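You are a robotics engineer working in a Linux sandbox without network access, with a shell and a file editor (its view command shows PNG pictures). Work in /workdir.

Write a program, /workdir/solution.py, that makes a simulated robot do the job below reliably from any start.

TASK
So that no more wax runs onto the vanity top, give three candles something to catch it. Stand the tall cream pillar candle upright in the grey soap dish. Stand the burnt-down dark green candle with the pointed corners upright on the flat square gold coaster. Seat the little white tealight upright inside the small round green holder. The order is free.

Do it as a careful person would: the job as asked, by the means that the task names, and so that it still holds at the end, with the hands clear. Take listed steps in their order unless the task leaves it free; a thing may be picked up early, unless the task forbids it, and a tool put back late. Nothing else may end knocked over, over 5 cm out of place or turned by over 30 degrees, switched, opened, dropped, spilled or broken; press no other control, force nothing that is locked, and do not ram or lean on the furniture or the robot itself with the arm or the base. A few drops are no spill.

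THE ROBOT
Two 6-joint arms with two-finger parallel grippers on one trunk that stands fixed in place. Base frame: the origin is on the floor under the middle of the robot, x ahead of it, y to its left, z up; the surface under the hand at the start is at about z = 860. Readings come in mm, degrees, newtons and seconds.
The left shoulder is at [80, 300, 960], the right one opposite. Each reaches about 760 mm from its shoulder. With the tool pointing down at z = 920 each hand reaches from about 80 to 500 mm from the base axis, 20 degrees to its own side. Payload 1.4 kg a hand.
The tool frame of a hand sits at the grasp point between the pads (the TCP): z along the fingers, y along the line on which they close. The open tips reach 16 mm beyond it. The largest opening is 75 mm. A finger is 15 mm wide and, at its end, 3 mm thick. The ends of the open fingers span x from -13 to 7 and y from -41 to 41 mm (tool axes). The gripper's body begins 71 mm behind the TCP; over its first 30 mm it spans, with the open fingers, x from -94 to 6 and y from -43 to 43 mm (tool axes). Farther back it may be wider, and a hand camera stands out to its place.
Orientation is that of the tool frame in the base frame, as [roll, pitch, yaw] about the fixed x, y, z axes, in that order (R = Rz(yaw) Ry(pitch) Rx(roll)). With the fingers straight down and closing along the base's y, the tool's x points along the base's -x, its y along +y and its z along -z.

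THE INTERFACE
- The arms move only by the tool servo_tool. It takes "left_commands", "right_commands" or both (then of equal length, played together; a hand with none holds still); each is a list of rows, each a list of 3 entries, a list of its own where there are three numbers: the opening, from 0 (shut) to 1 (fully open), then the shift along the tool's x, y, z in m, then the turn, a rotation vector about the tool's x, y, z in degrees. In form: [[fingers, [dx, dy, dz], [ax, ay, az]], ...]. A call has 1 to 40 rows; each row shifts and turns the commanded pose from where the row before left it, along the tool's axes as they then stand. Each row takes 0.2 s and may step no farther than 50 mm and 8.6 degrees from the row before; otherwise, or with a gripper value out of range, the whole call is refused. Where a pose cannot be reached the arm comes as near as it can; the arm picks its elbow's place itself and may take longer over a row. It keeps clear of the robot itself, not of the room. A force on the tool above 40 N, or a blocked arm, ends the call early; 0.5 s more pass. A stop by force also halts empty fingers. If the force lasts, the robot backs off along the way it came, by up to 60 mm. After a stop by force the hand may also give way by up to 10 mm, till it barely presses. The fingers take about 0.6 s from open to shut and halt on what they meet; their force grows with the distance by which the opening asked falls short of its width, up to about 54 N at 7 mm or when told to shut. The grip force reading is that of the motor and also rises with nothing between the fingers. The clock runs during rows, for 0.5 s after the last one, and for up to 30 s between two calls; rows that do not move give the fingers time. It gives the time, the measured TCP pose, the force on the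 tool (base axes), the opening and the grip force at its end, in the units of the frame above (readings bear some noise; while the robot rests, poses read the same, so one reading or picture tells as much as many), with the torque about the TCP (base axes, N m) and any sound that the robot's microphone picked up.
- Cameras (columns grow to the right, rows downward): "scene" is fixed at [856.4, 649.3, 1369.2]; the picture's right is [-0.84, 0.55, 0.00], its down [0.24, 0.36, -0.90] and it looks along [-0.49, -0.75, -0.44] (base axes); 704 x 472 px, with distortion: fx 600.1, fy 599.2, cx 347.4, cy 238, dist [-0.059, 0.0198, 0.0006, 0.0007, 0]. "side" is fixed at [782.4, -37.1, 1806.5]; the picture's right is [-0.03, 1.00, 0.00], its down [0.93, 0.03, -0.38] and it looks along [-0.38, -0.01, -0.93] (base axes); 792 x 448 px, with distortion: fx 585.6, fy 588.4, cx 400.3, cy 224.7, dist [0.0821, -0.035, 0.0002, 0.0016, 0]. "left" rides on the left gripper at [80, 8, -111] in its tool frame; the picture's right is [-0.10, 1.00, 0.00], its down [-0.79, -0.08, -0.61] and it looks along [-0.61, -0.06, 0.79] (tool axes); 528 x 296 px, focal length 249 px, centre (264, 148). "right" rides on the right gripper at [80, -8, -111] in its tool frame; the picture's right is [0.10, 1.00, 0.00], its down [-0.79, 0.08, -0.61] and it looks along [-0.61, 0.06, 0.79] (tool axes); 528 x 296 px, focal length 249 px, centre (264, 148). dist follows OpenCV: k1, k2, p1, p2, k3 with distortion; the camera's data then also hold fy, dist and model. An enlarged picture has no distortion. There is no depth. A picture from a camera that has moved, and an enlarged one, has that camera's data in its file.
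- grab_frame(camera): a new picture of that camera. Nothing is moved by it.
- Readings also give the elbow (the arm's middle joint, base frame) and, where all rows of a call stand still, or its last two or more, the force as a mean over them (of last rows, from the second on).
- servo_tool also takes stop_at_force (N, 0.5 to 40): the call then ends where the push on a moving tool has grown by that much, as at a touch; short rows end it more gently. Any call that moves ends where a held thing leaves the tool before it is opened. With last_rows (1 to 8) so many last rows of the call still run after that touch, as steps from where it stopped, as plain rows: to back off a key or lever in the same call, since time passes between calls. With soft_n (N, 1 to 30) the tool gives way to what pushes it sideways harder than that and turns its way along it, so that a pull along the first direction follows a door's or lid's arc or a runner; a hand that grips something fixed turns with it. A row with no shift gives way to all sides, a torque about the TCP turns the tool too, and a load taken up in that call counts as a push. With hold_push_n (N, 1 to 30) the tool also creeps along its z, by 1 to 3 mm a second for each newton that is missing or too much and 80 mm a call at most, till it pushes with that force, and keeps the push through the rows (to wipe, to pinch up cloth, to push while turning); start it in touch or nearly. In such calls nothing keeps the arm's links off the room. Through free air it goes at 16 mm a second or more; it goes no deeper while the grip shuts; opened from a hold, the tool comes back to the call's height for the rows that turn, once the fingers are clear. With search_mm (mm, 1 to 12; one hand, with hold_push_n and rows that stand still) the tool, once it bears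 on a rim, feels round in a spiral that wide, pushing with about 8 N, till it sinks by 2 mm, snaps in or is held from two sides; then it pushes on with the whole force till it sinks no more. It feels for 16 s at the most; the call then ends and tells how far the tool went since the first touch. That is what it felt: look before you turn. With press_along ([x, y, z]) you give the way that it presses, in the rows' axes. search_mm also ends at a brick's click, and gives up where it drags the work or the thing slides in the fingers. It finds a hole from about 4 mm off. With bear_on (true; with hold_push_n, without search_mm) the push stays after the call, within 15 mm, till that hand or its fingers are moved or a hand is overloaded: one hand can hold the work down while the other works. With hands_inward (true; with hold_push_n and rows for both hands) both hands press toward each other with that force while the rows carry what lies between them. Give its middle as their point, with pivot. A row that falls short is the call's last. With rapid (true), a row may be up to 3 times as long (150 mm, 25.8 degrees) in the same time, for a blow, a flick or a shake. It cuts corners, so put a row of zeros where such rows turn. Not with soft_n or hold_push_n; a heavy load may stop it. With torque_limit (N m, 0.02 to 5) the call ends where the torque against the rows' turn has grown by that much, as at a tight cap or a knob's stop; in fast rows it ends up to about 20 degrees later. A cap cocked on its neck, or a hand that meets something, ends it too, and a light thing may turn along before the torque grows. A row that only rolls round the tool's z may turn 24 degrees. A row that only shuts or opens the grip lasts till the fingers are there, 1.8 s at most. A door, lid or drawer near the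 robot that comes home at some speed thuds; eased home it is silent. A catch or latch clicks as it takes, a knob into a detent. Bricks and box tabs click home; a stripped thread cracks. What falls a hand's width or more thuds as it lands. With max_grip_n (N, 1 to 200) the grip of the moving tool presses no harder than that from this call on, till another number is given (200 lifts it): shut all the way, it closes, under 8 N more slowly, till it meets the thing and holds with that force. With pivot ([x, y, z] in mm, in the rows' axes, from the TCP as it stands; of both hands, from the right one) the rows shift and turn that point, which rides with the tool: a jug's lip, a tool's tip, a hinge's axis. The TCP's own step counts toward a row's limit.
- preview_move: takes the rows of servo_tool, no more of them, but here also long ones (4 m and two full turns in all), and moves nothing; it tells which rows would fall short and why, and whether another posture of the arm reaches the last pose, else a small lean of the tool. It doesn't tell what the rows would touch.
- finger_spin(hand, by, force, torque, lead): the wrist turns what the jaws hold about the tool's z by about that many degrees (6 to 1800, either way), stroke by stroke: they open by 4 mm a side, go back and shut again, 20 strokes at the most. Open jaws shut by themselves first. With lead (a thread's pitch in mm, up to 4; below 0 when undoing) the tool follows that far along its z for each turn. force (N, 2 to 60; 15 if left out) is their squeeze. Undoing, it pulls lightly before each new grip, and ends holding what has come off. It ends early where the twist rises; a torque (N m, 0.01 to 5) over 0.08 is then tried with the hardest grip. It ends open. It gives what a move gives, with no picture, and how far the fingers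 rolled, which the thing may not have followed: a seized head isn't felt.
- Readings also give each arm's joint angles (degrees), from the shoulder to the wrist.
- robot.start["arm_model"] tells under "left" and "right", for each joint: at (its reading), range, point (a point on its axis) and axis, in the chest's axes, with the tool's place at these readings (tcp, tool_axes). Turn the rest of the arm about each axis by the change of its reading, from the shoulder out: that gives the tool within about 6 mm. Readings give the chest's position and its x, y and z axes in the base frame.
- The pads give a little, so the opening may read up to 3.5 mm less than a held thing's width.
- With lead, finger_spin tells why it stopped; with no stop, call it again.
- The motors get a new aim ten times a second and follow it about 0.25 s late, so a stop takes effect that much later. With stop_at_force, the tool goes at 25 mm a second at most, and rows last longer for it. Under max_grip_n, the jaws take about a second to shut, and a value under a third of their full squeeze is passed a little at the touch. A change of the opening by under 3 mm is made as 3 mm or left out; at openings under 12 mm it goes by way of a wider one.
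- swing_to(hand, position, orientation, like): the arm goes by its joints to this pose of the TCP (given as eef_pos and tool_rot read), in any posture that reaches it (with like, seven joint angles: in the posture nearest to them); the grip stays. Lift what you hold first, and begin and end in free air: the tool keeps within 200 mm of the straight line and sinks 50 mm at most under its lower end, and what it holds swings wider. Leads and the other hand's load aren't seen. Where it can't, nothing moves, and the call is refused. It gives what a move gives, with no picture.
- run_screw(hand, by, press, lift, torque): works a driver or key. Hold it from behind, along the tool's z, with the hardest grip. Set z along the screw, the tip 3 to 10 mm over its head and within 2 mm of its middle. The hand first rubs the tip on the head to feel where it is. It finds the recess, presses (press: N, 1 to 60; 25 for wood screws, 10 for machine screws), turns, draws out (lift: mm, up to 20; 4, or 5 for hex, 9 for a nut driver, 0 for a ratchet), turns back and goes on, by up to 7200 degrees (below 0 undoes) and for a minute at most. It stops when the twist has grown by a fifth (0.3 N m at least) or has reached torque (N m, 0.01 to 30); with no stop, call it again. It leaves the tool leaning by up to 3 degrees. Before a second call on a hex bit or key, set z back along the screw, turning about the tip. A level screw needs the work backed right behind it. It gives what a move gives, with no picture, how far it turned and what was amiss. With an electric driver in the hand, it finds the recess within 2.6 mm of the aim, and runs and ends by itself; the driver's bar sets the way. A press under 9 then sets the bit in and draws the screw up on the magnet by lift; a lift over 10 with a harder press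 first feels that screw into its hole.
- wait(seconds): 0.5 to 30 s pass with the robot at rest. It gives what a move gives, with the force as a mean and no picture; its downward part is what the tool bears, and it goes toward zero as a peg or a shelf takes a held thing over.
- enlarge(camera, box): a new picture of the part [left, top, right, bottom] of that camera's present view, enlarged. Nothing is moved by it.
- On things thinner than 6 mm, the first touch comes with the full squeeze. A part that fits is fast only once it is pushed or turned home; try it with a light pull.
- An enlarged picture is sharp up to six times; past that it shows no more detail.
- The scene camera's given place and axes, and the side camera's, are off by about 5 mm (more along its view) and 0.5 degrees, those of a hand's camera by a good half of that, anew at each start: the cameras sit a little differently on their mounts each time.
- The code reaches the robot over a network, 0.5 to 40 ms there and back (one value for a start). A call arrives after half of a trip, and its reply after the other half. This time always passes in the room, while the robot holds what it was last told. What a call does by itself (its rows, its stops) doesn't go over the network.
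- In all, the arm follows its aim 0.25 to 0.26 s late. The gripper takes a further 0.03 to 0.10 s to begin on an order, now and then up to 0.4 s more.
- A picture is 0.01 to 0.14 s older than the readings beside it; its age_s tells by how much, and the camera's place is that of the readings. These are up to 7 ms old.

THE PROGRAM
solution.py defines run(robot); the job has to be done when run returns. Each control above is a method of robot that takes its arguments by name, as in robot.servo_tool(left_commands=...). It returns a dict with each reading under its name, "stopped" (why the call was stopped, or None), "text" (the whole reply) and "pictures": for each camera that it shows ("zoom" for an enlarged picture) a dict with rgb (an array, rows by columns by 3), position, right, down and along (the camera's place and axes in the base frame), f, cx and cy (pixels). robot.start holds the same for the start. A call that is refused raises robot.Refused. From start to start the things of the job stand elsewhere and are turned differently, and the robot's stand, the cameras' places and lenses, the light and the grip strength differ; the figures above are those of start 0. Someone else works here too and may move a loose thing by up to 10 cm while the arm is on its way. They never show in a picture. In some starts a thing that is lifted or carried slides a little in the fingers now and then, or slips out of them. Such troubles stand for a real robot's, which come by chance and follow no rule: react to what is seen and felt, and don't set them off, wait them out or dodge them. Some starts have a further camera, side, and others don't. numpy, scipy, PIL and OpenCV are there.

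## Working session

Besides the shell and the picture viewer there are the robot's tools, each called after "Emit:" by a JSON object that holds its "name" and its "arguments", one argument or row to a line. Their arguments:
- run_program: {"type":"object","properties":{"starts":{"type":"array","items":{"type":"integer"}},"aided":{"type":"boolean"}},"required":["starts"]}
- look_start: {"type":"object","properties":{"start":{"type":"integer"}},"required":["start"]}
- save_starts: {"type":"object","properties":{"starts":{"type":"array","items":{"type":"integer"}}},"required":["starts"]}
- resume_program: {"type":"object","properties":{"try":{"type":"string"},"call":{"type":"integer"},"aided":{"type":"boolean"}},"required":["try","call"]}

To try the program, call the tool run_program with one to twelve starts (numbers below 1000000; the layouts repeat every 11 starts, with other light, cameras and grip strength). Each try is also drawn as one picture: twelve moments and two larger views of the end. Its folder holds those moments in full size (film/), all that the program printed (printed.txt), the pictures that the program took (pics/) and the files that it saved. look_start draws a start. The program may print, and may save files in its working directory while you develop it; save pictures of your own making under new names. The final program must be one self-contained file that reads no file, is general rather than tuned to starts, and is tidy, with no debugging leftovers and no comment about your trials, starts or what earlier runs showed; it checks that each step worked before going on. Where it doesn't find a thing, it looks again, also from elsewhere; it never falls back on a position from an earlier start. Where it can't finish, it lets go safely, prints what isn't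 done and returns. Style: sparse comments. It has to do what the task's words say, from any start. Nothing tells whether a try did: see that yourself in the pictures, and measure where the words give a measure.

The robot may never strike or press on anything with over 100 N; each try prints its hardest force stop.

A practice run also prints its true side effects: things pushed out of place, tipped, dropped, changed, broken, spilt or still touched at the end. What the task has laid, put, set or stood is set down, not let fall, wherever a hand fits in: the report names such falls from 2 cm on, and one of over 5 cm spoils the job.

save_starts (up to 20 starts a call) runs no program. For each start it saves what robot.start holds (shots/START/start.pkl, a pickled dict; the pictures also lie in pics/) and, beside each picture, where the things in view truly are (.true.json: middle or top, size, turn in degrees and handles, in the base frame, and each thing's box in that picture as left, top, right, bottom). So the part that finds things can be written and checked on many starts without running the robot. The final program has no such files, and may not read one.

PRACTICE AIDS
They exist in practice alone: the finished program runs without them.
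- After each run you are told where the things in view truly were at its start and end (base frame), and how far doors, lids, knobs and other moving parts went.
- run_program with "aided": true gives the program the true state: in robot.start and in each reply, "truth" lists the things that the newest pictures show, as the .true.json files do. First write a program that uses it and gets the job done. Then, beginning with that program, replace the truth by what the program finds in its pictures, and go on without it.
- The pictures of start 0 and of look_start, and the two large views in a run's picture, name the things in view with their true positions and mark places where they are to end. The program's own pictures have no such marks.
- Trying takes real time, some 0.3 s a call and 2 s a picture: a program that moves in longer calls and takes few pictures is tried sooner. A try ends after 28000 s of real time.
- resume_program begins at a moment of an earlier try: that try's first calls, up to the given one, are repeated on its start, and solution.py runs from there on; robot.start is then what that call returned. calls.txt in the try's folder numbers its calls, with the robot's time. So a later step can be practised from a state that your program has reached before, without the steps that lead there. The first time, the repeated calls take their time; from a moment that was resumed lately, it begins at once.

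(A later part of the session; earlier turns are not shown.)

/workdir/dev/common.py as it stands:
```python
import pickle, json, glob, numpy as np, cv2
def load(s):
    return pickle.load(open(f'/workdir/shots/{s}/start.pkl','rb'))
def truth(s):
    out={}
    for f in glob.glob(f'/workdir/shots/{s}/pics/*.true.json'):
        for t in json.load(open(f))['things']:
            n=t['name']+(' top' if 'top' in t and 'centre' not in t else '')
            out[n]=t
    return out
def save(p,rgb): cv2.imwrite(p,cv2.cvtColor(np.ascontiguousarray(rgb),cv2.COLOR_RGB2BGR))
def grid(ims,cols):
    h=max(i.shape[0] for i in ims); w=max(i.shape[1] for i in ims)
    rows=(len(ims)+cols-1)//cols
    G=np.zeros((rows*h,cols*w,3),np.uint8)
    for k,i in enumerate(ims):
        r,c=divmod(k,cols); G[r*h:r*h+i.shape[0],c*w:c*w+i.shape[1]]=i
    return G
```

```bash
cd /workdir; cat > solution.py <<'E'
import numpy as np, pickle
from scipy.spatial.transform import Rotation as Rot
def tool(az,tilt):
    return Rot.from_euler('z',az,degrees=True).as_matrix()@Rot.from_euler('y',-tilt,degrees=True).as_matrix()@np.diag([-1.,1,-1])
def pose(r,h):
    return np.array(r[h+'_eef_pos'],float),Rot.from_euler('xyz',r[h+'_tool_rot'],degrees=True).as_matrix()
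def run(robot):
    log=[]
    cmd={h:pose(robot.start,h) for h in('left','right')}
    def move(h,p,R,g=1,step=25,tag='',hold=1):
        p0,R0=cmd[h];p=np.array(p,float)
        rv=Rot.from_matrix(R0.T@R).as_rotvec()
        n=int(max(1,np.ceil(np.linalg.norm(p-p0)/step),np.ceil(np.degrees(np.linalg.norm(rv))/6)))
        rows=[]
        for i in range(n):
            Ri=R0@Rot.from_rotvec(rv*i/n).as_matrix()
            rows.append([g,(Ri.T@(p-p0)/n/1000).tolist(),np.degrees(rv/n).tolist()])
        rows+=[[g,[0,0,0],[0,0,0]]]*hold
        r=robot.servo_tool(**{h+'_commands':rows})
        cmd[h]=(p,R)
        pm,Rm=pose(r,h)
        print(tag,h,r['clock'],'err',np.round(pm-p,1),np.round(Rot.from_matrix(Rm@R.T).as_rotvec(degrees=True),1),'F',r[h+'_contact_force'],r['stopped'],list(r.get('pictures',{})))
        log.append((tag,r))
        return r
    def look(c,tag):
        r=robot.grab_frame(camera=c);log.append((tag,r));return r
    r=move('left',*cmd['left'],tag='still');print(r['text']);print(r.keys())
    for i in range(3): move('left',*cmd['left'],tag='still')
    move('left',cmd['left'][0]+[-20,0,100],cmd['left'][1],tag='up')
    move('right',cmd['right'][0]+[-20,0,100],cmd['right'][1],tag='up')
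    move('left',[480,200,1060],tool(-15,25),tag='survey')
    r=look('left','s');print(r['text']);print(r.keys())
    for i in range(3): move('left',*cmd['left'],tag='still')
    for d in [[0,1,0]]*5+[[0,-1,0]]*6+[[0,0,1]]*5+[[0,0,-1]]*6+[[1,0,0]]*5+[[-1,0,0]]*5:
        move('left',cmd['left'][0]+d,cmd['left'][1],tag=str(d))
    move('right',[480,-200,1060],tool(15,25),tag='survey');look('right','s')
    move('right',[380,-200,1060],tool(15,25),tag='survey');look('right','s')
    move('right',[570,-160,960],tool(16,48),tag='green');look('right','s')
    r=robot.enlarge(camera='right',box=[132,74,396,222]);log.append(('z',r));print(r['text']);print({k:(v if k!='rgb' else v.shape) for k,v in r['pictures']['zoom'].items()})
    move('left',[570,100,1020],tool(-21,48),tag='pillar');look('left','s')
    look('scene','s');look('side','s')
    move('left',*cmd['left'],g=0,hold=5,tag='shut');look('left','s')
    r=robot.enlarge(camera='scene',box=[130,120,430,420]);log.append(('z',r))
    pickle.dump(log,open('log.pkl','wb'))
E
```

```text
(no output)
```

Emit:
{"name": "run_program", "arguments": {
  "starts": [0],
  "aided": true
}}

```text
start 0: the program ran to its end; ended at 52 s after 57 calls; force stops 0; side effects: none; picture: runs/002_start0/film.png
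truly, at the start (base frame, mm): pillar candle middle [652.0, 69.0, 919.0], turned 171.0 degrees; soap dish middle [525.0, 165.0, 872.0], turned 53.0 degrees; burnt-down candle middle [650.0, -132.0, 892.0], turned -90.0 degrees; candle coaster middle [590.0, -270.0, 861.0], turned -90.0 degrees; tealight middle [470.0, -287.0, 868.0], turned 102.0 degrees; tealight holder top [552.0, -81.0, 868.0], turned 137.0 degrees; lighter safety slide middle [490.0, -534.0, 882.0], slid to 0.0 (shut 0.0, open 10.0); tealight holder middle [552.0, -81.0, 873.0], turned 137.0 degrees; candle lighter middle [490.0, -604.0, 870.0], turned -90.0 degrees; face cloth middle [518.0, 548.0, 863.0], its own corners [[425.0, 645.0, 863.0], [419.0, 461.0, 864.0], [605.0, 454.0, 863.0], [610.0, 638.0, 863.0]], 100% lying open; plastic scraper middle [570.0, -535.0, 867.0], turned -90.0 degrees; lighter button middle [490.0, -584.0, 884.0], slid to -0.0 (shut 0.0, open 5.0); small dish middle [705.0, -395.0, 875.0], turned -90.0 degrees; corner cabinet drawer middle [700.0, -555.0, 737.0], slid to 0.0 (shut 0.0, open 615.0); candle snuffer middle [763.0, 90.0, 877.0], turned 88.0 degrees; top vanity drawer middle [701.0, -20.0, 742.0], slid to 0.0 (shut 0.0, open 615.0)
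truly, at the end (base frame, mm): pillar candle middle [652.0, 69.0, 919.0], turned 171.0 degrees; soap dish middle [525.0, 165.0, 872.0], turned 53.0 degrees; burnt-down candle middle [650.0, -132.0, 892.0], turned -90.0 degrees; candle coaster middle [590.0, -270.0, 861.0], turned -90.0 degrees; tealight middle [470.0, -287.0, 868.0], turned 102.0 degrees; tealight holder top [552.0, -81.0, 868.0], turned 137.0 degrees; tealight holder middle [552.0, -81.0, 873.0], turned 137.0 degrees; candle snuffer middle [763.0, 90.0, 877.0], turned 88.0 degrees; small dish middle [705.0, -395.0, 875.0], turned -90.0 degrees; candle lid middle [845.0, -75.0, 923.0], turned -90.0 degrees; jar candle middle [845.0, -75.0, 893.0], turned -90.0 degrees; mouthwash cap middle [865.0, -270.0, 970.0], turned -130.0 degrees; mouthwash bottle middle [865.0, -270.0, 918.0], turned -130.0 degrees; soap pump middle [847.0, -322.0, 1003.0], slid to -0.0 (shut 0.0, open 9.0); hand soap bottle middle [848.0, -322.0, 924.0], turned -117.0 degrees; sponge middle [830.0, 250.0, 876.0]
truly, parts that move: lighter safety slide slides from 0 (shut) to 10 (open) mm: 0 at the start, 0 to 0 on the way, 0 at the end; lighter button slides from 0 (shut) to 5 (open) mm: -0 at the start, -0 to -0 on the way, -0 at the end; corner cabinet drawer slides from 0 (shut) to 615 (open) mm: 0 at the start, 0 to 0 on the way, 0 at the end; top vanity drawer slides from 0 (shut) to 615 (open) mm: 0 at the start, 0 to 0 on the way, 0 at the end; soap pump slides from 0 (shut) to 9 (open) mm: -0 at the start, -0 to -0 on the way, -0 at the end
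one []
[0, 0, 1] left 23.2 err [-1.2  2.4 -0.4] [0.3 0.2 0.1] F [-1.8, 0.1, -1.3] None []
[0, 0, 1] left 24.2 err [-0.4  2.   2.3] [ 0.1 -0.2  0.1] F [-4.3, 0.9, -2.8] None []
[0, 0, 1] left 25.1 err [-0.4  2.   1.3] [ 0.1 -0.2  0.1] F [-4.3, 1.7, -3.0] None []
[0, 0, 1] left 26.0 err [-0.4  1.5  0.9] [ 0.  -0.3  0. ] F [-5.3, 1.9, -3.7] None []
[0, 0, 1] left 27.0 err [-0.3  1.5  2.5] [-0.  -0.5  0. ] F [-5.6, 1.4, -3.6] None []
[0, 0, -1] left 27.9 err [-0.3  1.6  3.4] [-0.  -0.5  0. ] F [-1.6, 0.9, -1.6] None []
[0, 0, -1] left 28.8 err [-0.8  1.1  3. ] [ 0.  -0.2  0. ] F [1.1, -0.2, 2.2] None []
[0, 0, -1] left 29.7 err [-0.7  1.1  3.9] [ 0.  -0.2  0. ] F [0.0, 0.1, 0.7] None []
[0, 0, -1] left 30.7 err [-0.3  1.2  3.2] [ 0.1 -0.1  0. ] F [1.0, -0.7, 2.0] None []
[0, 0, -1] left 31.6 err [-1.   1.   1.4] [0.1 0.2 0. ] F [6.6, -2.0, 5.0] None []
[0, 0, -1] left 32.5 err [-0.8  1.2 -0.5] [0.2 0.5 0. ] F [4.4, -0.5, 3.0] None []
[1, 0, 0] left 33.4 err [-1.3  1.2  0.3] [0.2 0.4 0. ] F [-4.4, 0.8, -2.9] None []
[1, 0, 0] left 34.4 err [-0.3  1.   3.1] [ 0.  -0.2  0. ] F [-4.4, 1.3, -3.3] None []
[1, 0, 0] left 35.3 err [-0.9  0.8  3.1] [ 0.  -0.3  0. ] F [-5.8, 1.6, -3.5] None []
[1, 0, 0] left 36.2 err [-1.2  0.9  2. ] [ 0.1 -0.1  0.1] F [-5.5, 1.7, -4.4] None []
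[1, 0, 0] left 37.1 err [-1.4  0.6  2.8] [ 0.  -0.3  0.1] F [-4.4, 0.4, -3.4] None []
[-1, 0, 0] left 38.1 err [-0.5  0.2  2.9] [ 0.  -0.3  0. ] F [-1.8, 0.4, -0.8] None []
[-1, 0, 0] left 39.0 err [0.4 0.2 2.9] [ 0.  -0.3  0. ] F [-0.7, 0.6, -0.8] None []
[-1, 0, 0] left 39.9 err [ 0.2  0.4 -0.7] [0.2 0.3 0. ] F [2.4, -0.5, 1.8] None []
[-1, 0, 0] left 40.9 err [ 0.5  0.6 -2.6] [0.3 0.7 0. ] F [4.4, -0.4, 2.5] None []
[-1, 0, 0] left 41.8 err [ 1.4  0.6 -2.6] [0.3 0.7 0. ] F [5.5, -0.7, 3.2] None []
survey right 43.9 err [-2.9 -2.2 -0.3] [ 0.2  0.1 -0.5] F [-10.2, -2.1, -7.4] None []
survey right 45.5 err [-0.6 -0.6 -2.7] [0.  0.5 0.1] F [3.4, -0.3, 2.5] None []
green right 48.1 err [-4.4  0.5  0.7] [ 0.   0.2 -0. ] F [1.4, 2.1, 0.6] None []
2.00 times; it has an f, cx and cy of its own
{'position': array([ 436.6, -204. ,  975.5]), 'right': array([-0.3371,  0.9389, -0.0701]), 'down': array([0.0496, 0.092 , 0.9946]), 'along': array([ 0.9402,  0.3319, -0.0775]), 'f': 498.3, 'cx': 264.0, 'cy': 148.0, 'age_s': 0.039, 'rgb': (296, 528, 3)}
pillar left 50.1 err [-0.3 -0.4  5.2] [-0.3 -0.1 -0.1] F [-1.9, 1.7, -0.2] None []
shut left 52.4 err [ 0.5 -0.9  4.5] [-0.3 -0.3 -0.1] F [0.1, -0.1, 1.8] None []
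```

```bash
cd /workdir; ls runs/002_start0 runs/002_start0/pics; head -c 4500 runs/002_start0/printed.txt; head -20 runs/002_start0/calls.txt; cd dev; python3 -c "
from common import *
L=pickle.load(open('../runs/002_start0/log.pkl','rb'))
ims=[p['rgb'] for t,r in L for c,p in r.get('pictures',{}).items()]
print([i.shape for i in ims])
save('/tmp/a.png',grid([i for i in ims if i.shape[0]==296],2))
save('/tmp/b.png',grid([i for i in ims if i.shape[0]!=296],2))
"
```

```text
runs/002_start0:
calls.txt
film
film.png
log.pkl
pics
printed.txt
solution.py

runs/002_start0/pics:
000_left.json
000_left.png
000_right.json
000_right.png
000_scene.json
000_scene.png
000_side.json
000_side.png
009_left.json
009_left.png
052_right.json
052_right.png
055_right.json
055_right.png
057_right.json
057_right.png
058_zoom.json
058_zoom.png
060_left.json
060_left.png
061_scene.json
061_scene.png
062_side.json
062_side.png
064_left.json
064_left.png
065_zoom.json
065_zoom.png
still left 1.0 err [ 0.  -0.2  0. ] [0. 0. 0.] F [0.0, -0.2, -0.4] None []
clock: 1.0
left_eef_pos: [398.1, 299.6, 886.4]
left_tool_rot: [179.6, 0.2, 179.5]
left_contact_force: [0.0, -0.2, -0.4]
left_mean force: [0.33, 0.07, -0.05]
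left_ft_torque: [0.02, 0.0, -0.02]
left_finger_gap: 75.0
left_finger_force: 0.0
left_joint angles: [0.3, 26.6, 0.0, 93.0, 60.1, 90.4, -0.2]
left_elbow: [198.0, 298.9, 1196.1]
right_eef_pos: [398.2, -303.1, 885.1]
right_tool_rot: [-179.7, 0.2, 179.9]
right_contact_force: [0.7, 0.2, -0.1]
right_mean force: [0.05, -0.21, 0.19]
right_ft_torque: [0.01, 0.03, 0.02]
right_finger_gap: 75.0
right_finger_force: 0.0
right_joint angles: [-0.3, 26.7, 0.0, 93.2, 59.8, 90.3, -0.2]
right_elbow: [199.0, -301.2, 1196.1]
left joints allow a turn about the tool's z of: [120.0, -120.0]
chest position: [-0.0, 0.1, 960.0]
chest axes: [[1.0, 0.0, 0.0], [0.0, 1.0, 0.0], [0.0, 0.0, 1.0]]
dict_keys(['stopped', 'text', 'clock', 'left_eef_pos', 'left_tool_rot', 'left_contact_force', 'left_mean force', 'left_ft_torque', 'left_finger_gap', 'left_finger_force', 'left_joint angles', 'left_elbow', 'right_eef_pos', 'right_tool_rot', 'right_contact_force', 'right_mean force', 'right_ft_torque', 'right_finger_gap', 'right_finger_force', 'right_joint angles', 'right_elbow', "left joints allow a turn about the tool's z of", 'chest position', 'chest axes', 'truth', 'pictures'])
still left 1.9 err [ 0.  -0.2  0. ] [0. 0. 0.] F [-1.0, -0.5, -0.1] None []
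still left 2.8 err [ 0.  -0.2  0. ] [0. 0. 0.] F [-0.7, -0.4, -0.2] None []
still left 3.8 err [ 0.  -0.2  0. ] [0. 0. 0.] F [-0.9, -0.8, -0.1] None []
up left 5.5 err [-0.3 -0.3 -5.2] [ 0.   0.8 -0.1] F [-1.2, 0.0, -1.5] None []
up right 7.2 err [-0.8  0.1 -4.3] [ 0.   0.7 -0. ] F [1.2, -0.3, -0.9] None []
survey left 9.3 err [-0.9  1.   1.8] [0.  0.1 0.5] F [-5.7, 1.7, -3.6] None []
taken
dict_keys(['stopped', 'text', 'taken', 'truth', 'pictures'])
still left 10.3 err [-0.9  1.2  1.8] [0.  0.1 0.4] F [-4.8, 1.4, -2.4] None []
still left 11.2 err [-0.8  1.2  1.8] [0.  0.1 0.4] F [-3.6, 1.0, -2.9] None []
still left 12.2 err [-0.8  1.2  1.9] [0.  0.1 0.4] F [-4.8, 1.1, -2.9] None []
[0, 1, 0] left 13.1 err [-0.6  0.7  2. ] [0.1 0.1 0.3] F [-1.2, 0.0, -1.3] None []
[0, 1, 0] left 14.0 err [-0.6 -0.3  2. ] [0.1 0.1 0.3] F [-1.3, -0.3, 0.0] None []
[0, 1, 0] left 14.9 err [-0.5 -0.2  1.8] [0.1 0.1 0.3] F [0.8, 0.0, 1.8] None []
[0, 1, 0] left 15.9 err [-0.5 -0.5  0.6] [0.3 0.2 0.3] F [0.5, 0.0, 0.8] None []
[0, 1, 0] left 16.8 err [-0.5 -1.2  0.6] [0.3 0.2 0.3] F [2.5, -1.1, 2.3] None []
[0, -1, 0] left 17.7 err [-0.5 -0.4  0.6] [0.3 0.2 0.2] F [0.6, -0.1, -0.5] None []
[0, -1, 0] left 18.6 err [-0.6  0.3  0.6] [0.3 0.2 0.2] F [-0.4, -0.3, 0.1] None []
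[0, -1, 0] left 19.6 err [-0.9  0.8  0.4] [0.3 0.2 0.1] F [-1.7, 1.2, -1.9] None []
[0, -1, 0] left 20.5 err [-1.   1.4  0.5] [0.3 0.2 0.1] F [-3.1, 0.7, -1.5] None []
[0, -1, 0] left 21.4 err [-1.   2.   0.6] [ 0.3  0.2 -0. ] F [-2.2, 0.9, -1.5] None []
[0, -1, 0] left 22.3 err [-1.2  2.4  0.6] [0.3 0.2 0.1] F [-1.2, 0.9, -0.3] None []
[0, 0, 1] left 23.2 err [-1.2  2.4 -0.4] [0.3 0.2 0.1] F [-1.8, 0.1, -1.3] None []
[0, 0, 1] left 24.2 err [-0.4  2.   2.3] [ 0.1 -0.2  0.1] F [-4.3, 0.9, -2.8] None []
[0, 0, 1] left 25.1 err [-0.4  2.   1.3] [ 0.1 -0.2  0.1] F [-4.3, 1.7, -3.0] None []
[0, 0, 1] left 26.0 err [-0.4  1.5  0.9] [ 0.  -0.3  0. ] F [-5.3, 1.9, -3.7] None []
[0, 0, 1] left 27.0 err [-0.3  1.5  2.5] [-0.  -0.5  0. ] F [-5.6, 1.4, -3.6] None []
[0, 0, -1] left 27.9 err [-0.3  1.6  3.4] [-0.  -0.5  0. ] F [-1.6, 0.9, -1.6] None []
[0, 0, -1] left 28.8 err [-0.8  1.1  3. ] [ 0.  -0.2  0. ] F [1.1, -0.2, 2.2] None []
[0, 0, -1] left 29.7 err [-0.7  1.1  3.9] [ 0.  -0.2  0. ] F [0.0, 0.1, 0.7] None []
[0, 0, -1] left 30.7 err [-0.3  1.2  3.2] [ 0.1 -0.1  0. ] F [1.0, -0.7, 2.0] None []
[0, 0, -1] left 31.6 err [-1.   1.   1.4] [0.1 0.2 0. ] F [6.6, -2.0, 5.0] None []
[0, 0, -1] left 32.5 err [-0.8  1.2 -0.5] [0.2 0.5 0. ] F [4.4, -0.5, 3.0] None []
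[1, 0, 0] left 33.4 err [-1.3  1.2  0.3] [0.2 0.4 0. ] F [-4.4, 0.8, -2.9] None []
[1, 0, 0] left 34.4 err [-0.3  1.   3.1] [ 0.  -0.2  0. ] F [-4.4, 1.3, -3.3] None []
[1, 0, 0] left 35.3 err [-0.9  0.8  3.1] [ 0.  -0.3  0. ] F [-5.8, 1.6, -3.5] None []
[1, 0, 0] left 36.2 err [-1.2  0.9  2. ] [ 0.1 -0.1  0.1] F [-5.5, 1.7, -4.4] None []
[1, 0, 0] left 37.1 err [-1.4  0.6  2.8] [ 0.  -0.3  0.1] F [-4.4, 0.4, -3.4] None []
[-1, 0, 0] left 38.1 err [-0.5  0.2  2.9] [ 0.  -0.3  0. ] F [1 1.0 s servo_tool
2 1.9 s servo_tool
3 2.8 s servo_tool
4 3.8 s servo_tool
5 5.5 s servo_tool
6 7.2 s servo_tool
7 9.3 s servo_tool
8 9.4 s grab_frame
9 10.3 s servo_tool
10 11.2 s servo_tool
11 12.2 s servo_tool
12 13.1 s servo_tool
13 14.0 s servo_tool
14 14.9 s servo_tool
15 15.9 s servo_tool
16 16.8 s servo_tool
17 17.7 s servo_tool
18 18.6 s servo_tool
19 19.6 s servo_tool
20 20.5 s servo_tool
[(296, 528, 3), (296, 528, 3), (296, 528, 3), (296, 528, 3), (296, 528, 3), (296, 528, 3), (472, 704, 3), (448, 792, 3), (296, 528, 3), (474, 704, 3)]
```

View /tmp/a.png

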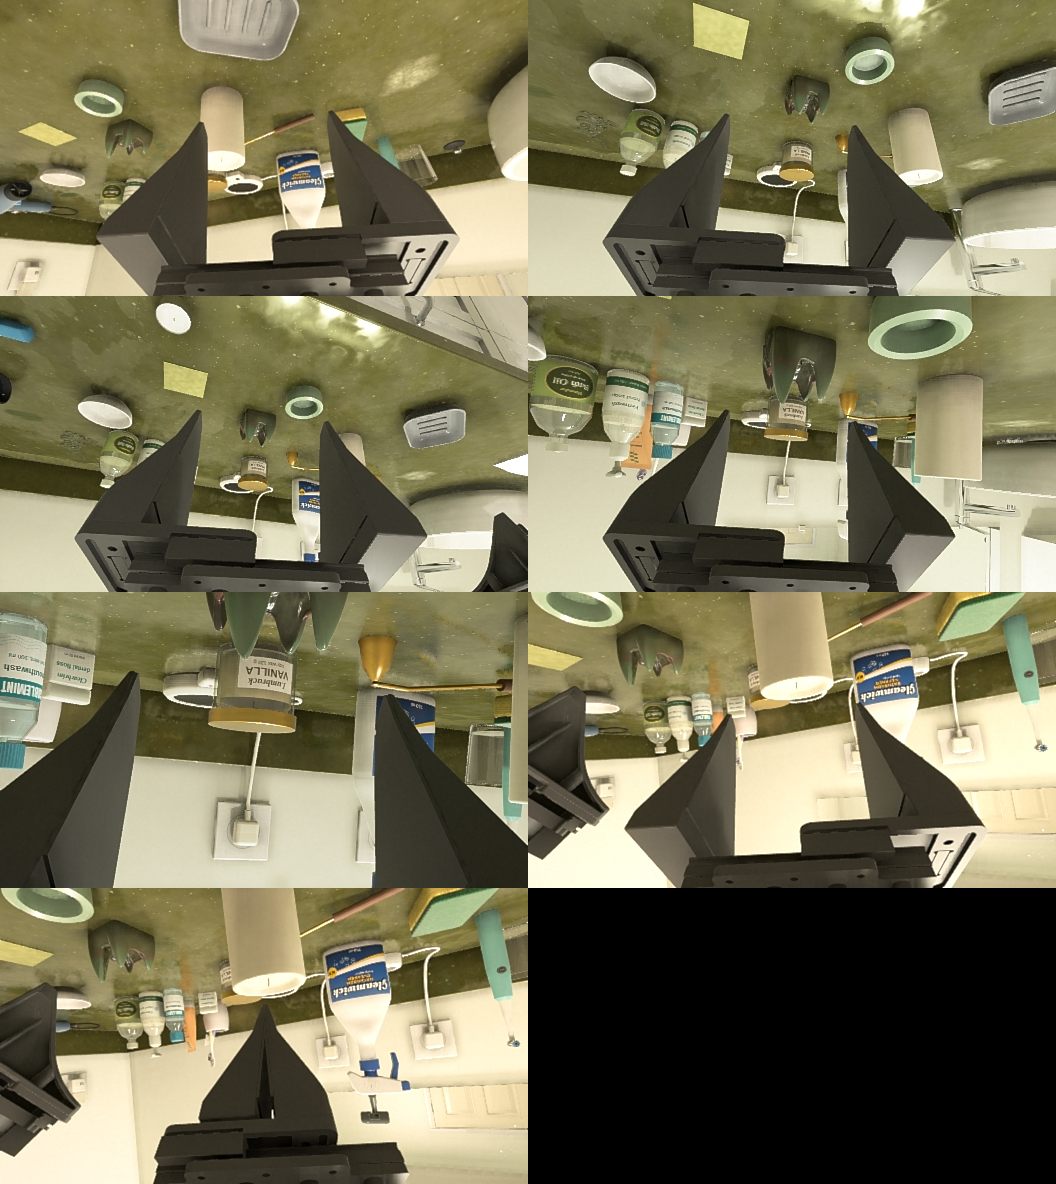

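View /tmp/b.png

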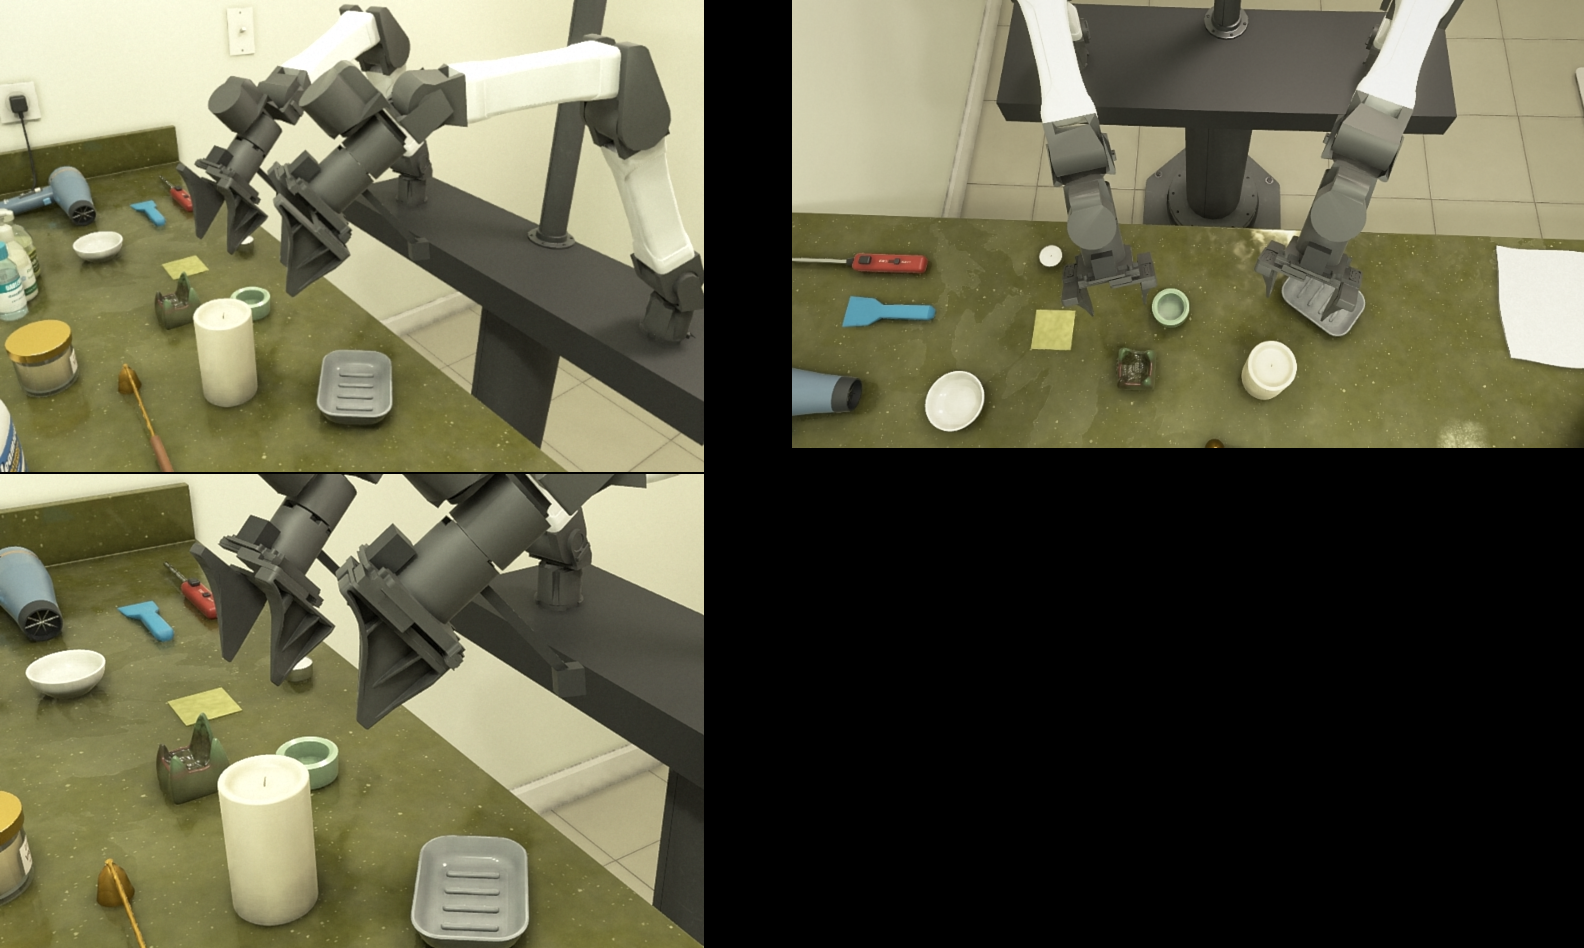

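```bash
cd /workdir; cat > dev/base.py <<'E'
import numpy as np, pickle, cv2
from scipy.spatial.transform import Rotation as Rot
def tool(az,tilt):
    return Rot.from_euler('z',az,degrees=True).as_matrix()@Rot.from_euler('y',-tilt,degrees=True).as_matrix()@np.diag([-1.,1,-1])
def pose(r,h):
    return np.array(r[h+'_eef_pos'],float),Rot.from_euler('xyz',r[h+'_tool_rot'],degrees=True).as_matrix()
def proj(c,P):
    d=np.asarray(P,float)-c['position'];z=d@c['along'];x=d@c['right']/z;y=d@c['down']/z
    if 'dist' in c:
        k1,k2,p1,p2,k3=c['dist'];r2=x*x+y*y;k=1+k1*r2+k2*r2*r2
        x,y=x*k+2*p1*x*y+p2*(r2+2*x*x),y*k+p1*(r2+2*y*y)+2*p2*x*y
    return np.stack([c['f']*x+c['cx'],c.get('fy',c['f'])*y+c['cy']],-1)
class B:
    def __init__(s,robot):
        s.robot=robot;s.log=[];s.cmd={h:pose(robot.start,h) for h in('left','right')};s.last=robot.start;s.g={'left':1,'right':1}
        s.truth={}
        for t in robot.start.get('truth',[]):
            if 'centre' in t: s.truth[t['name']]=t
    def move(s,h,p,R=None,g=None,step=25,tag='',hold=1,quiet=False,**kw):
        p0,R0=s.cmd[h];p=np.array(p,float)
        if R is None:R=R0
        if g is None:g=s.g[h]
        s.g[h]=g
        rv=Rot.from_matrix(R0.T@R).as_rotvec()
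        n=int(max(1,np.ceil(np.linalg.norm(p-p0)/step),np.ceil(np.degrees(np.linalg.norm(rv))/6)))
        rows=[]
        for i in range(n):
            Ri=R0@Rot.from_rotvec(rv*i/n).as_matrix()
            rows.append([g,(Ri.T@(p-p0)/n/1000).tolist(),np.degrees(rv/n).tolist()])
        rows+=[[g,[0,0,0],[0,0,0]]]*hold
        r=s.robot.servo_tool(**{h+'_commands':rows},**kw)
        s.cmd[h]=(p,R);s.last=r
        pm,Rm=pose(r,h)
        if not quiet: print(tag,h,r['clock'],'err',np.round(pm-p,1),np.round(Rot.from_matrix(Rm@R.T).as_rotvec(degrees=True),1),'F',r[h+'_contact_force'],r[h+'_finger_gap'],r[h+'_finger_force'],r['stopped'])
        s.log.append(dict(kind='move',tag=tag,hand=h,cmd=(p,R),r=r))
        return r
    def look(s,c,tag=''):
        r=s.robot.grab_frame(camera=c);s.log.append(dict(kind='pic',tag=tag,cam=c,pic=r['pictures'][c],truth=r.get('truth'),r=s.last));return r['pictures'][c]
    def zoom(s,c,P,half,tag=''):
        cam=s.robot.start['pictures'][c] if c in('scene','side') else s.look(c,tag)
        u,v=proj(cam,P);H,W=cam['rgb'].shape[:2]
        w=half*cam['f']/((np.array(P)-cam['position'])@cam['along'])
        box=[int(max(0,u-w*W/H)),int(max(0,v-w)),int(min(W,u+w*W/H)),int(min(H,v+w))]
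        try: r=s.robot.enlarge(camera=c,box=box)
        except s.robot.Refused as e: print('refused',box,e);return
        s.log.append(dict(kind='zoom',tag=tag,cam=c,pic=r['pictures']['zoom'],truth=r.get('truth'),r=s.last,box=box));return r['pictures']['zoom']
    def done(s):
        pickle.dump(s.log,open('log.pkl','wb'))
E
cat dev/base.py > solution.py; cat >> solution.py <<'E'
def run(robot):
    b=B(robot)
    N=['pillar candle','soap dish','burnt-down candle','candle coaster','tealight','tealight holder']
    for h,s in(('left',1),('right',-1)):
        b.move(h,b.cmd[h][0]+[-20,0,100]);b.move(h,[300,s*330,1030],tool(0,10))
    for n in N:
        t=b.truth[n]
        for c in('scene','side'): b.zoom(c,t['centre'],max(t['size'])*.7,n)
    for h,s in(('left',1),('right',-1)):
        cam=robot.start['pictures']['scene']
        if cam['position'][1]*s<0: continue
        P=np.array([430,s*200,1020.]);d=cam['position']-P;d/=np.linalg.norm(d)
        y=d*s;z=np.array([0.6,-0.4*s,-1.]);z-=y*(y@z);z/=np.linalg.norm(z);R=np.c_[np.cross(y,z),y,z]
        b.move(h,P,R);b.zoom('scene',P+R@[-20,0,-70],150,'grip');b.zoom('scene',P+R@[-10,0,-10],45,'tip')
        b.move(h,P,R,g=0,hold=5);b.zoom('scene',P+R@[-10,0,-10],45,'tip')
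        b.move(h,P,tool(0,80),g=1);b.zoom('side',P+[-70,0,0],120,'grip');b.zoom('side',P,45,'tip')
        b.move(h,P,tool(0,80),g=.5,hold=5);b.zoom('side',P,45,'tip')
    b.done()
E
```

```text
(no output)
```

Emit:
{"name": "run_program", "arguments": {
  "starts": [4],
  "aided": true
}}

```text
start 4: the program ran to its end; ended at 17 s after 26 calls; force stops 0; side effects: none; picture: runs/003_start4/film.png
truly, at the start (base frame, mm): pillar candle middle [683.0, 252.0, 919.0], turned 4.0 degrees; soap dish middle [555.0, 312.0, 872.0], turned -101.0 degrees; burnt-down candle middle [650.0, -32.0, 892.0], turned -90.0 degrees; candle coaster middle [590.0, -170.0, 861.0], turned -90.0 degrees; tealight middle [498.0, -106.0, 868.0], turned -24.0 degrees; tealight holder top [512.0, 16.0, 868.0], turned 90.0 degrees; lighter safety slide middle [490.0, -434.0, 882.0], slid to 0.0 (shut 0.0, open 10.0); candle lighter middle [490.0, -504.0, 870.0], turned -90.0 degrees; lighter button middle [490.0, -484.0, 884.0], slid to -0.0 (shut 0.0, open 5.0); plastic scraper middle [570.0, -435.0, 867.0], turned -90.0 degrees; tealight holder middle [512.0, 16.0, 873.0], turned 90.0 degrees; small dish middle [705.0, -295.0, 875.0], turned -90.0 degrees; face cloth middle [518.0, 648.0, 863.0], its own corners [[425.0, 745.0, 863.0], [419.0, 561.0, 864.0], [605.0, 554.0, 863.0], [610.0, 738.0, 863.0]], 100% lying open; corner cabinet drawer middle [700.0, -455.0, 737.0], slid to 0.0 (shut 0.0, open 615.0); candle snuffer middle [763.0, 190.0, 877.0], turned 88.0 degrees; top vanity drawer middle [701.0, 80.0, 742.0], slid to 0.0 (shut 0.0, open 615.0)
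truly, at the end (base frame, mm): pillar candle middle [683.0, 252.0, 919.0], turned 4.0 degrees; soap dish middle [555.0, 312.0, 872.0], turned -101.0 degrees; burnt-down candle middle [650.0, -32.0, 892.0], turned -90.0 degrees; candle coaster middle [590.0, -170.0, 861.0], turned -90.0 degrees; tealight middle [498.0, -106.0, 868.0], turned -24.0 degrees; tealight holder top [512.0, 16.0, 868.0], turned 90.0 degrees; tealight holder middle [512.0, 16.0, 873.0], turned 90.0 degrees; candle lighter middle [490.0, -504.0, 870.0], turned -90.0 degrees; lighter button middle [490.0, -484.0, 884.0], slid to -0.0 (shut 0.0, open 5.0); plastic scraper middle [570.0, -435.0, 867.0], turned -90.0 degrees; candle snuffer middle [763.0, 190.0, 877.0], turned 88.0 degrees; top vanity drawer middle [701.0, 80.0, 742.0], slid to 0.0 (shut 0.0, open 615.0); small dish middle [705.0, -295.0, 875.0], turned -90.0 degrees
truly, parts that move: lighter safety slide slides from 0 (shut) to 10 (open) mm: 0 at the start, 0 to 0 on the way, 0 at the end; lighter button slides from 0 (shut) to 5 (open) mm: -0 at the start, -0 to -0 on the way, -0 at the end; corner cabinet drawer slides from 0 (shut) to 615 (open) mm: 0 at the start, 0 to 0 on the way, 0 at the end; top vanity drawer slides from 0 (shut) to 615 (open) mm: 0 at the start, 0 to 0 on the way, 0 at the end; cool shot button slides from 0 (shut) to 4 (open) mm: -0 at the start, -0 to -0 on the way, -0 at the end; vanity light switch turns from -25 (shut) to 25 (open) degrees: 25 at the start, 25 to 25 on the way, 25 at the end
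 left 1.8 err [-0.4 -0.4 -5.8] [0.  0.7 0. ] F [-0.5, -0.4, -1.2] 75.0 0.1 None
 left 3.3 err [ 2.8  0.  -0.9] [ 0.4 -0.4 -0. ] F [3.0, -0.8, 2.4] 75.0 0.1 None
 right 5.0 err [-0.9 -0.2 -5.8] [-0.   0.8 -0. ] F [1.1, -0.2, -1.2] 75.0 0.0 None
 right 6.6 err [ 1.6 -0.1 -0.9] [-0.3  0.1 -0.4] F [2.8, 0.1, 2.4] 75.0 0.0 None
 left 9.6 err [-0.7 -0.7  4.5] [-0.5 -0.2  0.2] F [-0.7, 0.0, 2.5] 75.0 0.0 None
 left 11.8 err [-0.4 -0.1  3.1] [-0.3 -0.   0.1] F [-0.6, 0.6, 0.5] 0.0 38.9 None
 left 14.6 err [ 0.5 -0.4  0.9] [ 0.2  0.1 -0.1] F [0.9, 0.7, 2.2] 75.0 0.0 None
 left 16.7 err [ 0.4 -0.5  0.8] [ 0.2  0.1 -0.1] F [2.4, 0.6, 0.9] 37.9 0.1 None
```

```bash
cd /workdir/dev; python3 -c "
from common import *
L=pickle.load(open('../runs/003_start4/log.pkl','rb'))
Z=[e for e in L if e['kind']=='zoom']
def crop(i): w=i.shape[1];h=i.shape[0];return cv2.resize(i[:,(w-h)//2:(w+h)//2],(360,360),interpolation=cv2.INTER_AREA)
save('/tmp/a.png',grid([crop(e['pic']['rgb']) for e in Z[:12]],4))
save('/tmp/b.png',grid([e['pic']['rgb'] for e in Z[12:]],2))
print([(e['box'],e['pic']['f']) for e in Z])
"
```

```text
[([166, 295, 397, 450], 1722.1), ([341, 346, 514, 444], 2327.5), ([293, 324, 526, 472], 1713.9), ([411, 312, 581, 408], 2377.8), ([186, 256, 274, 314], 4552.0), ([277, 254, 361, 302], 4724.1), ([202, 238, 277, 288], 5347.8), ([253, 194, 331, 238], 5160.6), ([279, 247, 324, 277], 8731.5), ([322, 188, 368, 214], 8139.0), ([285, 262, 365, 316], 5016.6), ([349, 221, 424, 264], 5265.5), ([293, 60, 645, 296], 1129.4), ([392, 184, 497, 254], 3829.6), ([392, 184, 497, 254], 3829.6), ([401, 146, 651, 287], 1610.3), ([453, 220, 549, 274], 4207.7), ([453, 220, 549, 274], 4207.7)]
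```

View /tmp/a.png

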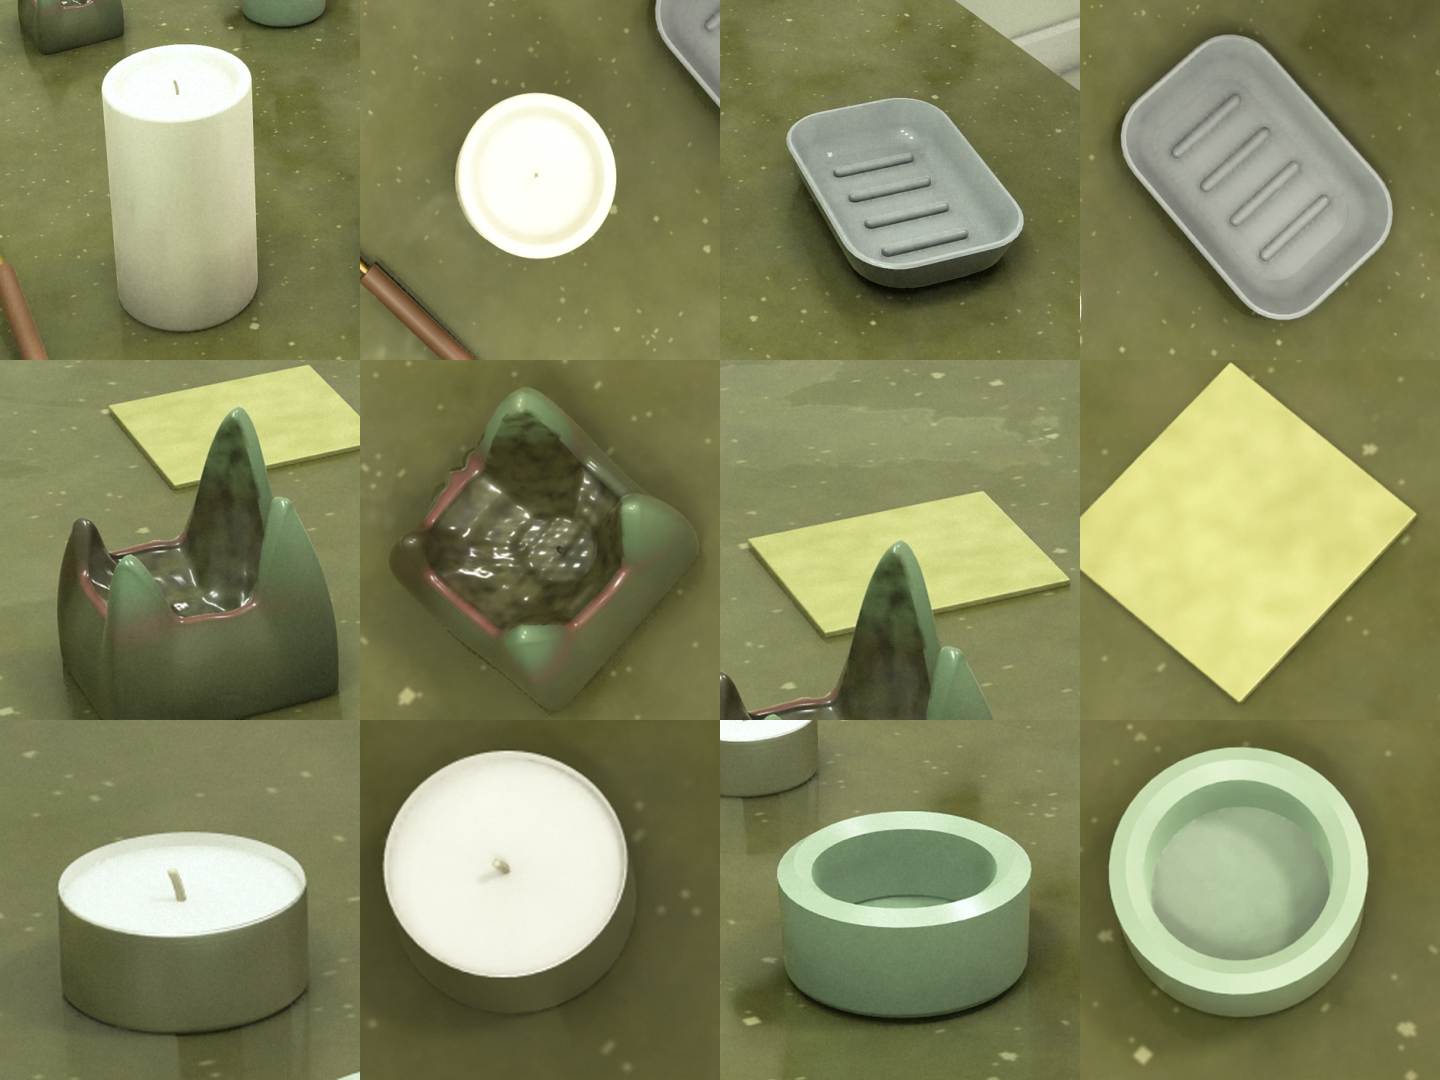

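View /tmp/b.png

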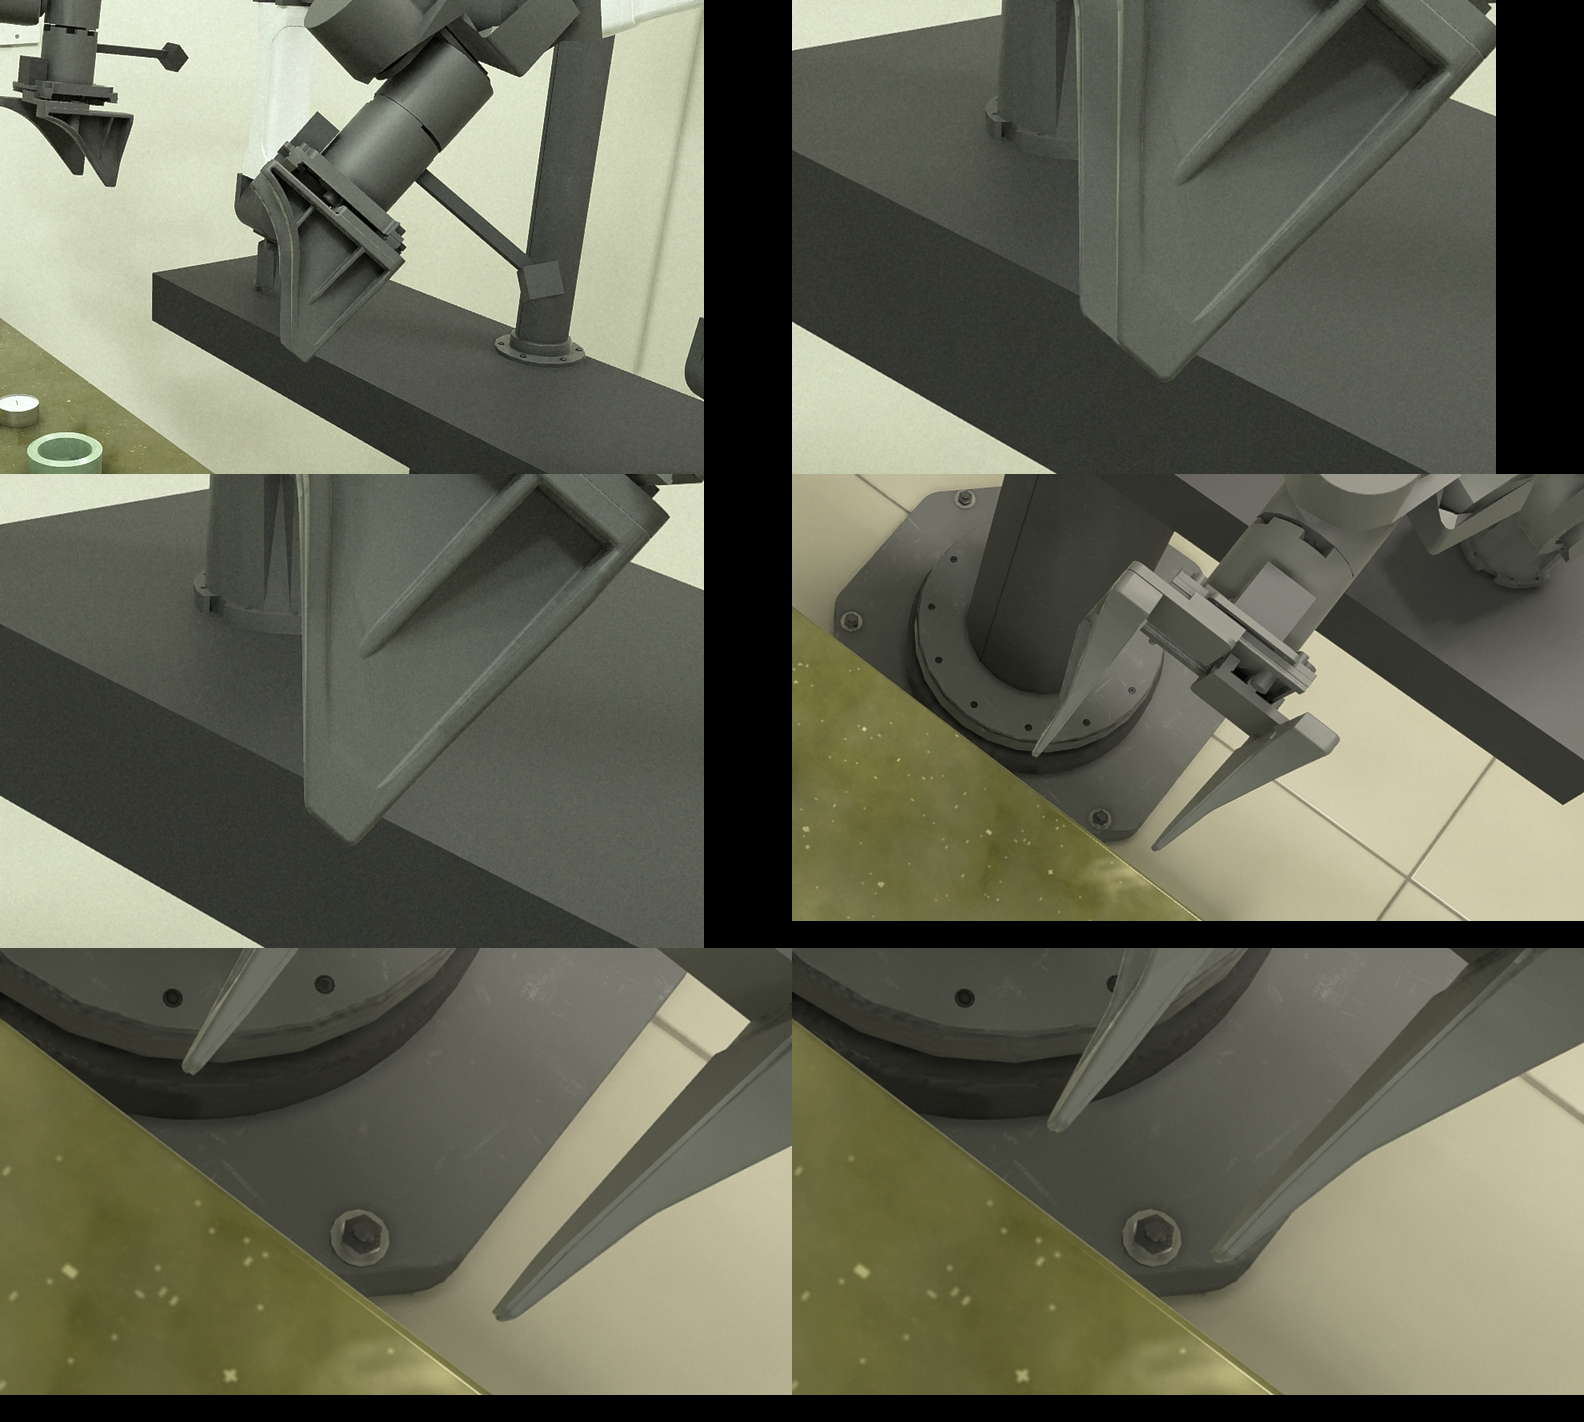

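```bash
cd /workdir; cat dev/base.py > solution.py; cat >> solution.py <<'E'
def run(robot):
    b=B(robot)
    rng=np.random.default_rng(int(robot.start['left_eef_pos'][0]*10+robot.start['pictures']['scene']['position'][0]))
    for h,s in(('left',1),('right',-1)):
        b.move(h,b.cmd[h][0]+[-20,0,100],quiet=True);b.move(h,[300,s*330,1030],tool(0,10),quiet=True)
    b.look('scene');b.look('side')
    for h,s in(('left',1),('right',-1)):
        for k in range(16):
            az=-s*rng.uniform(5,40);tilt=rng.uniform(5,45);r=rng.uniform(250,330+tilt*3.5);z=rng.uniform(1000,1030) if r>360 or s>0 else rng.uniform(950,1050)
            a=np.radians(az)
            p=[60+r*np.cos(a),s*300+r*np.sin(a),z]
            b.move(h,p,tool(az+rng.uniform(-20,20),tilt),quiet=True);b.look(h,'cal')
            if k%4==0:
                for d in ([0,8,0],[0,-8,0],[0,0,8],[0,0,-8]):
                    b.move(h,b.cmd[h][0]+d,quiet=True);b.look(h,'small')
        b.move(h,[300,s*330,1030],tool(0,10),quiet=True)
    b.done()
E
```

```text
(no output)
```

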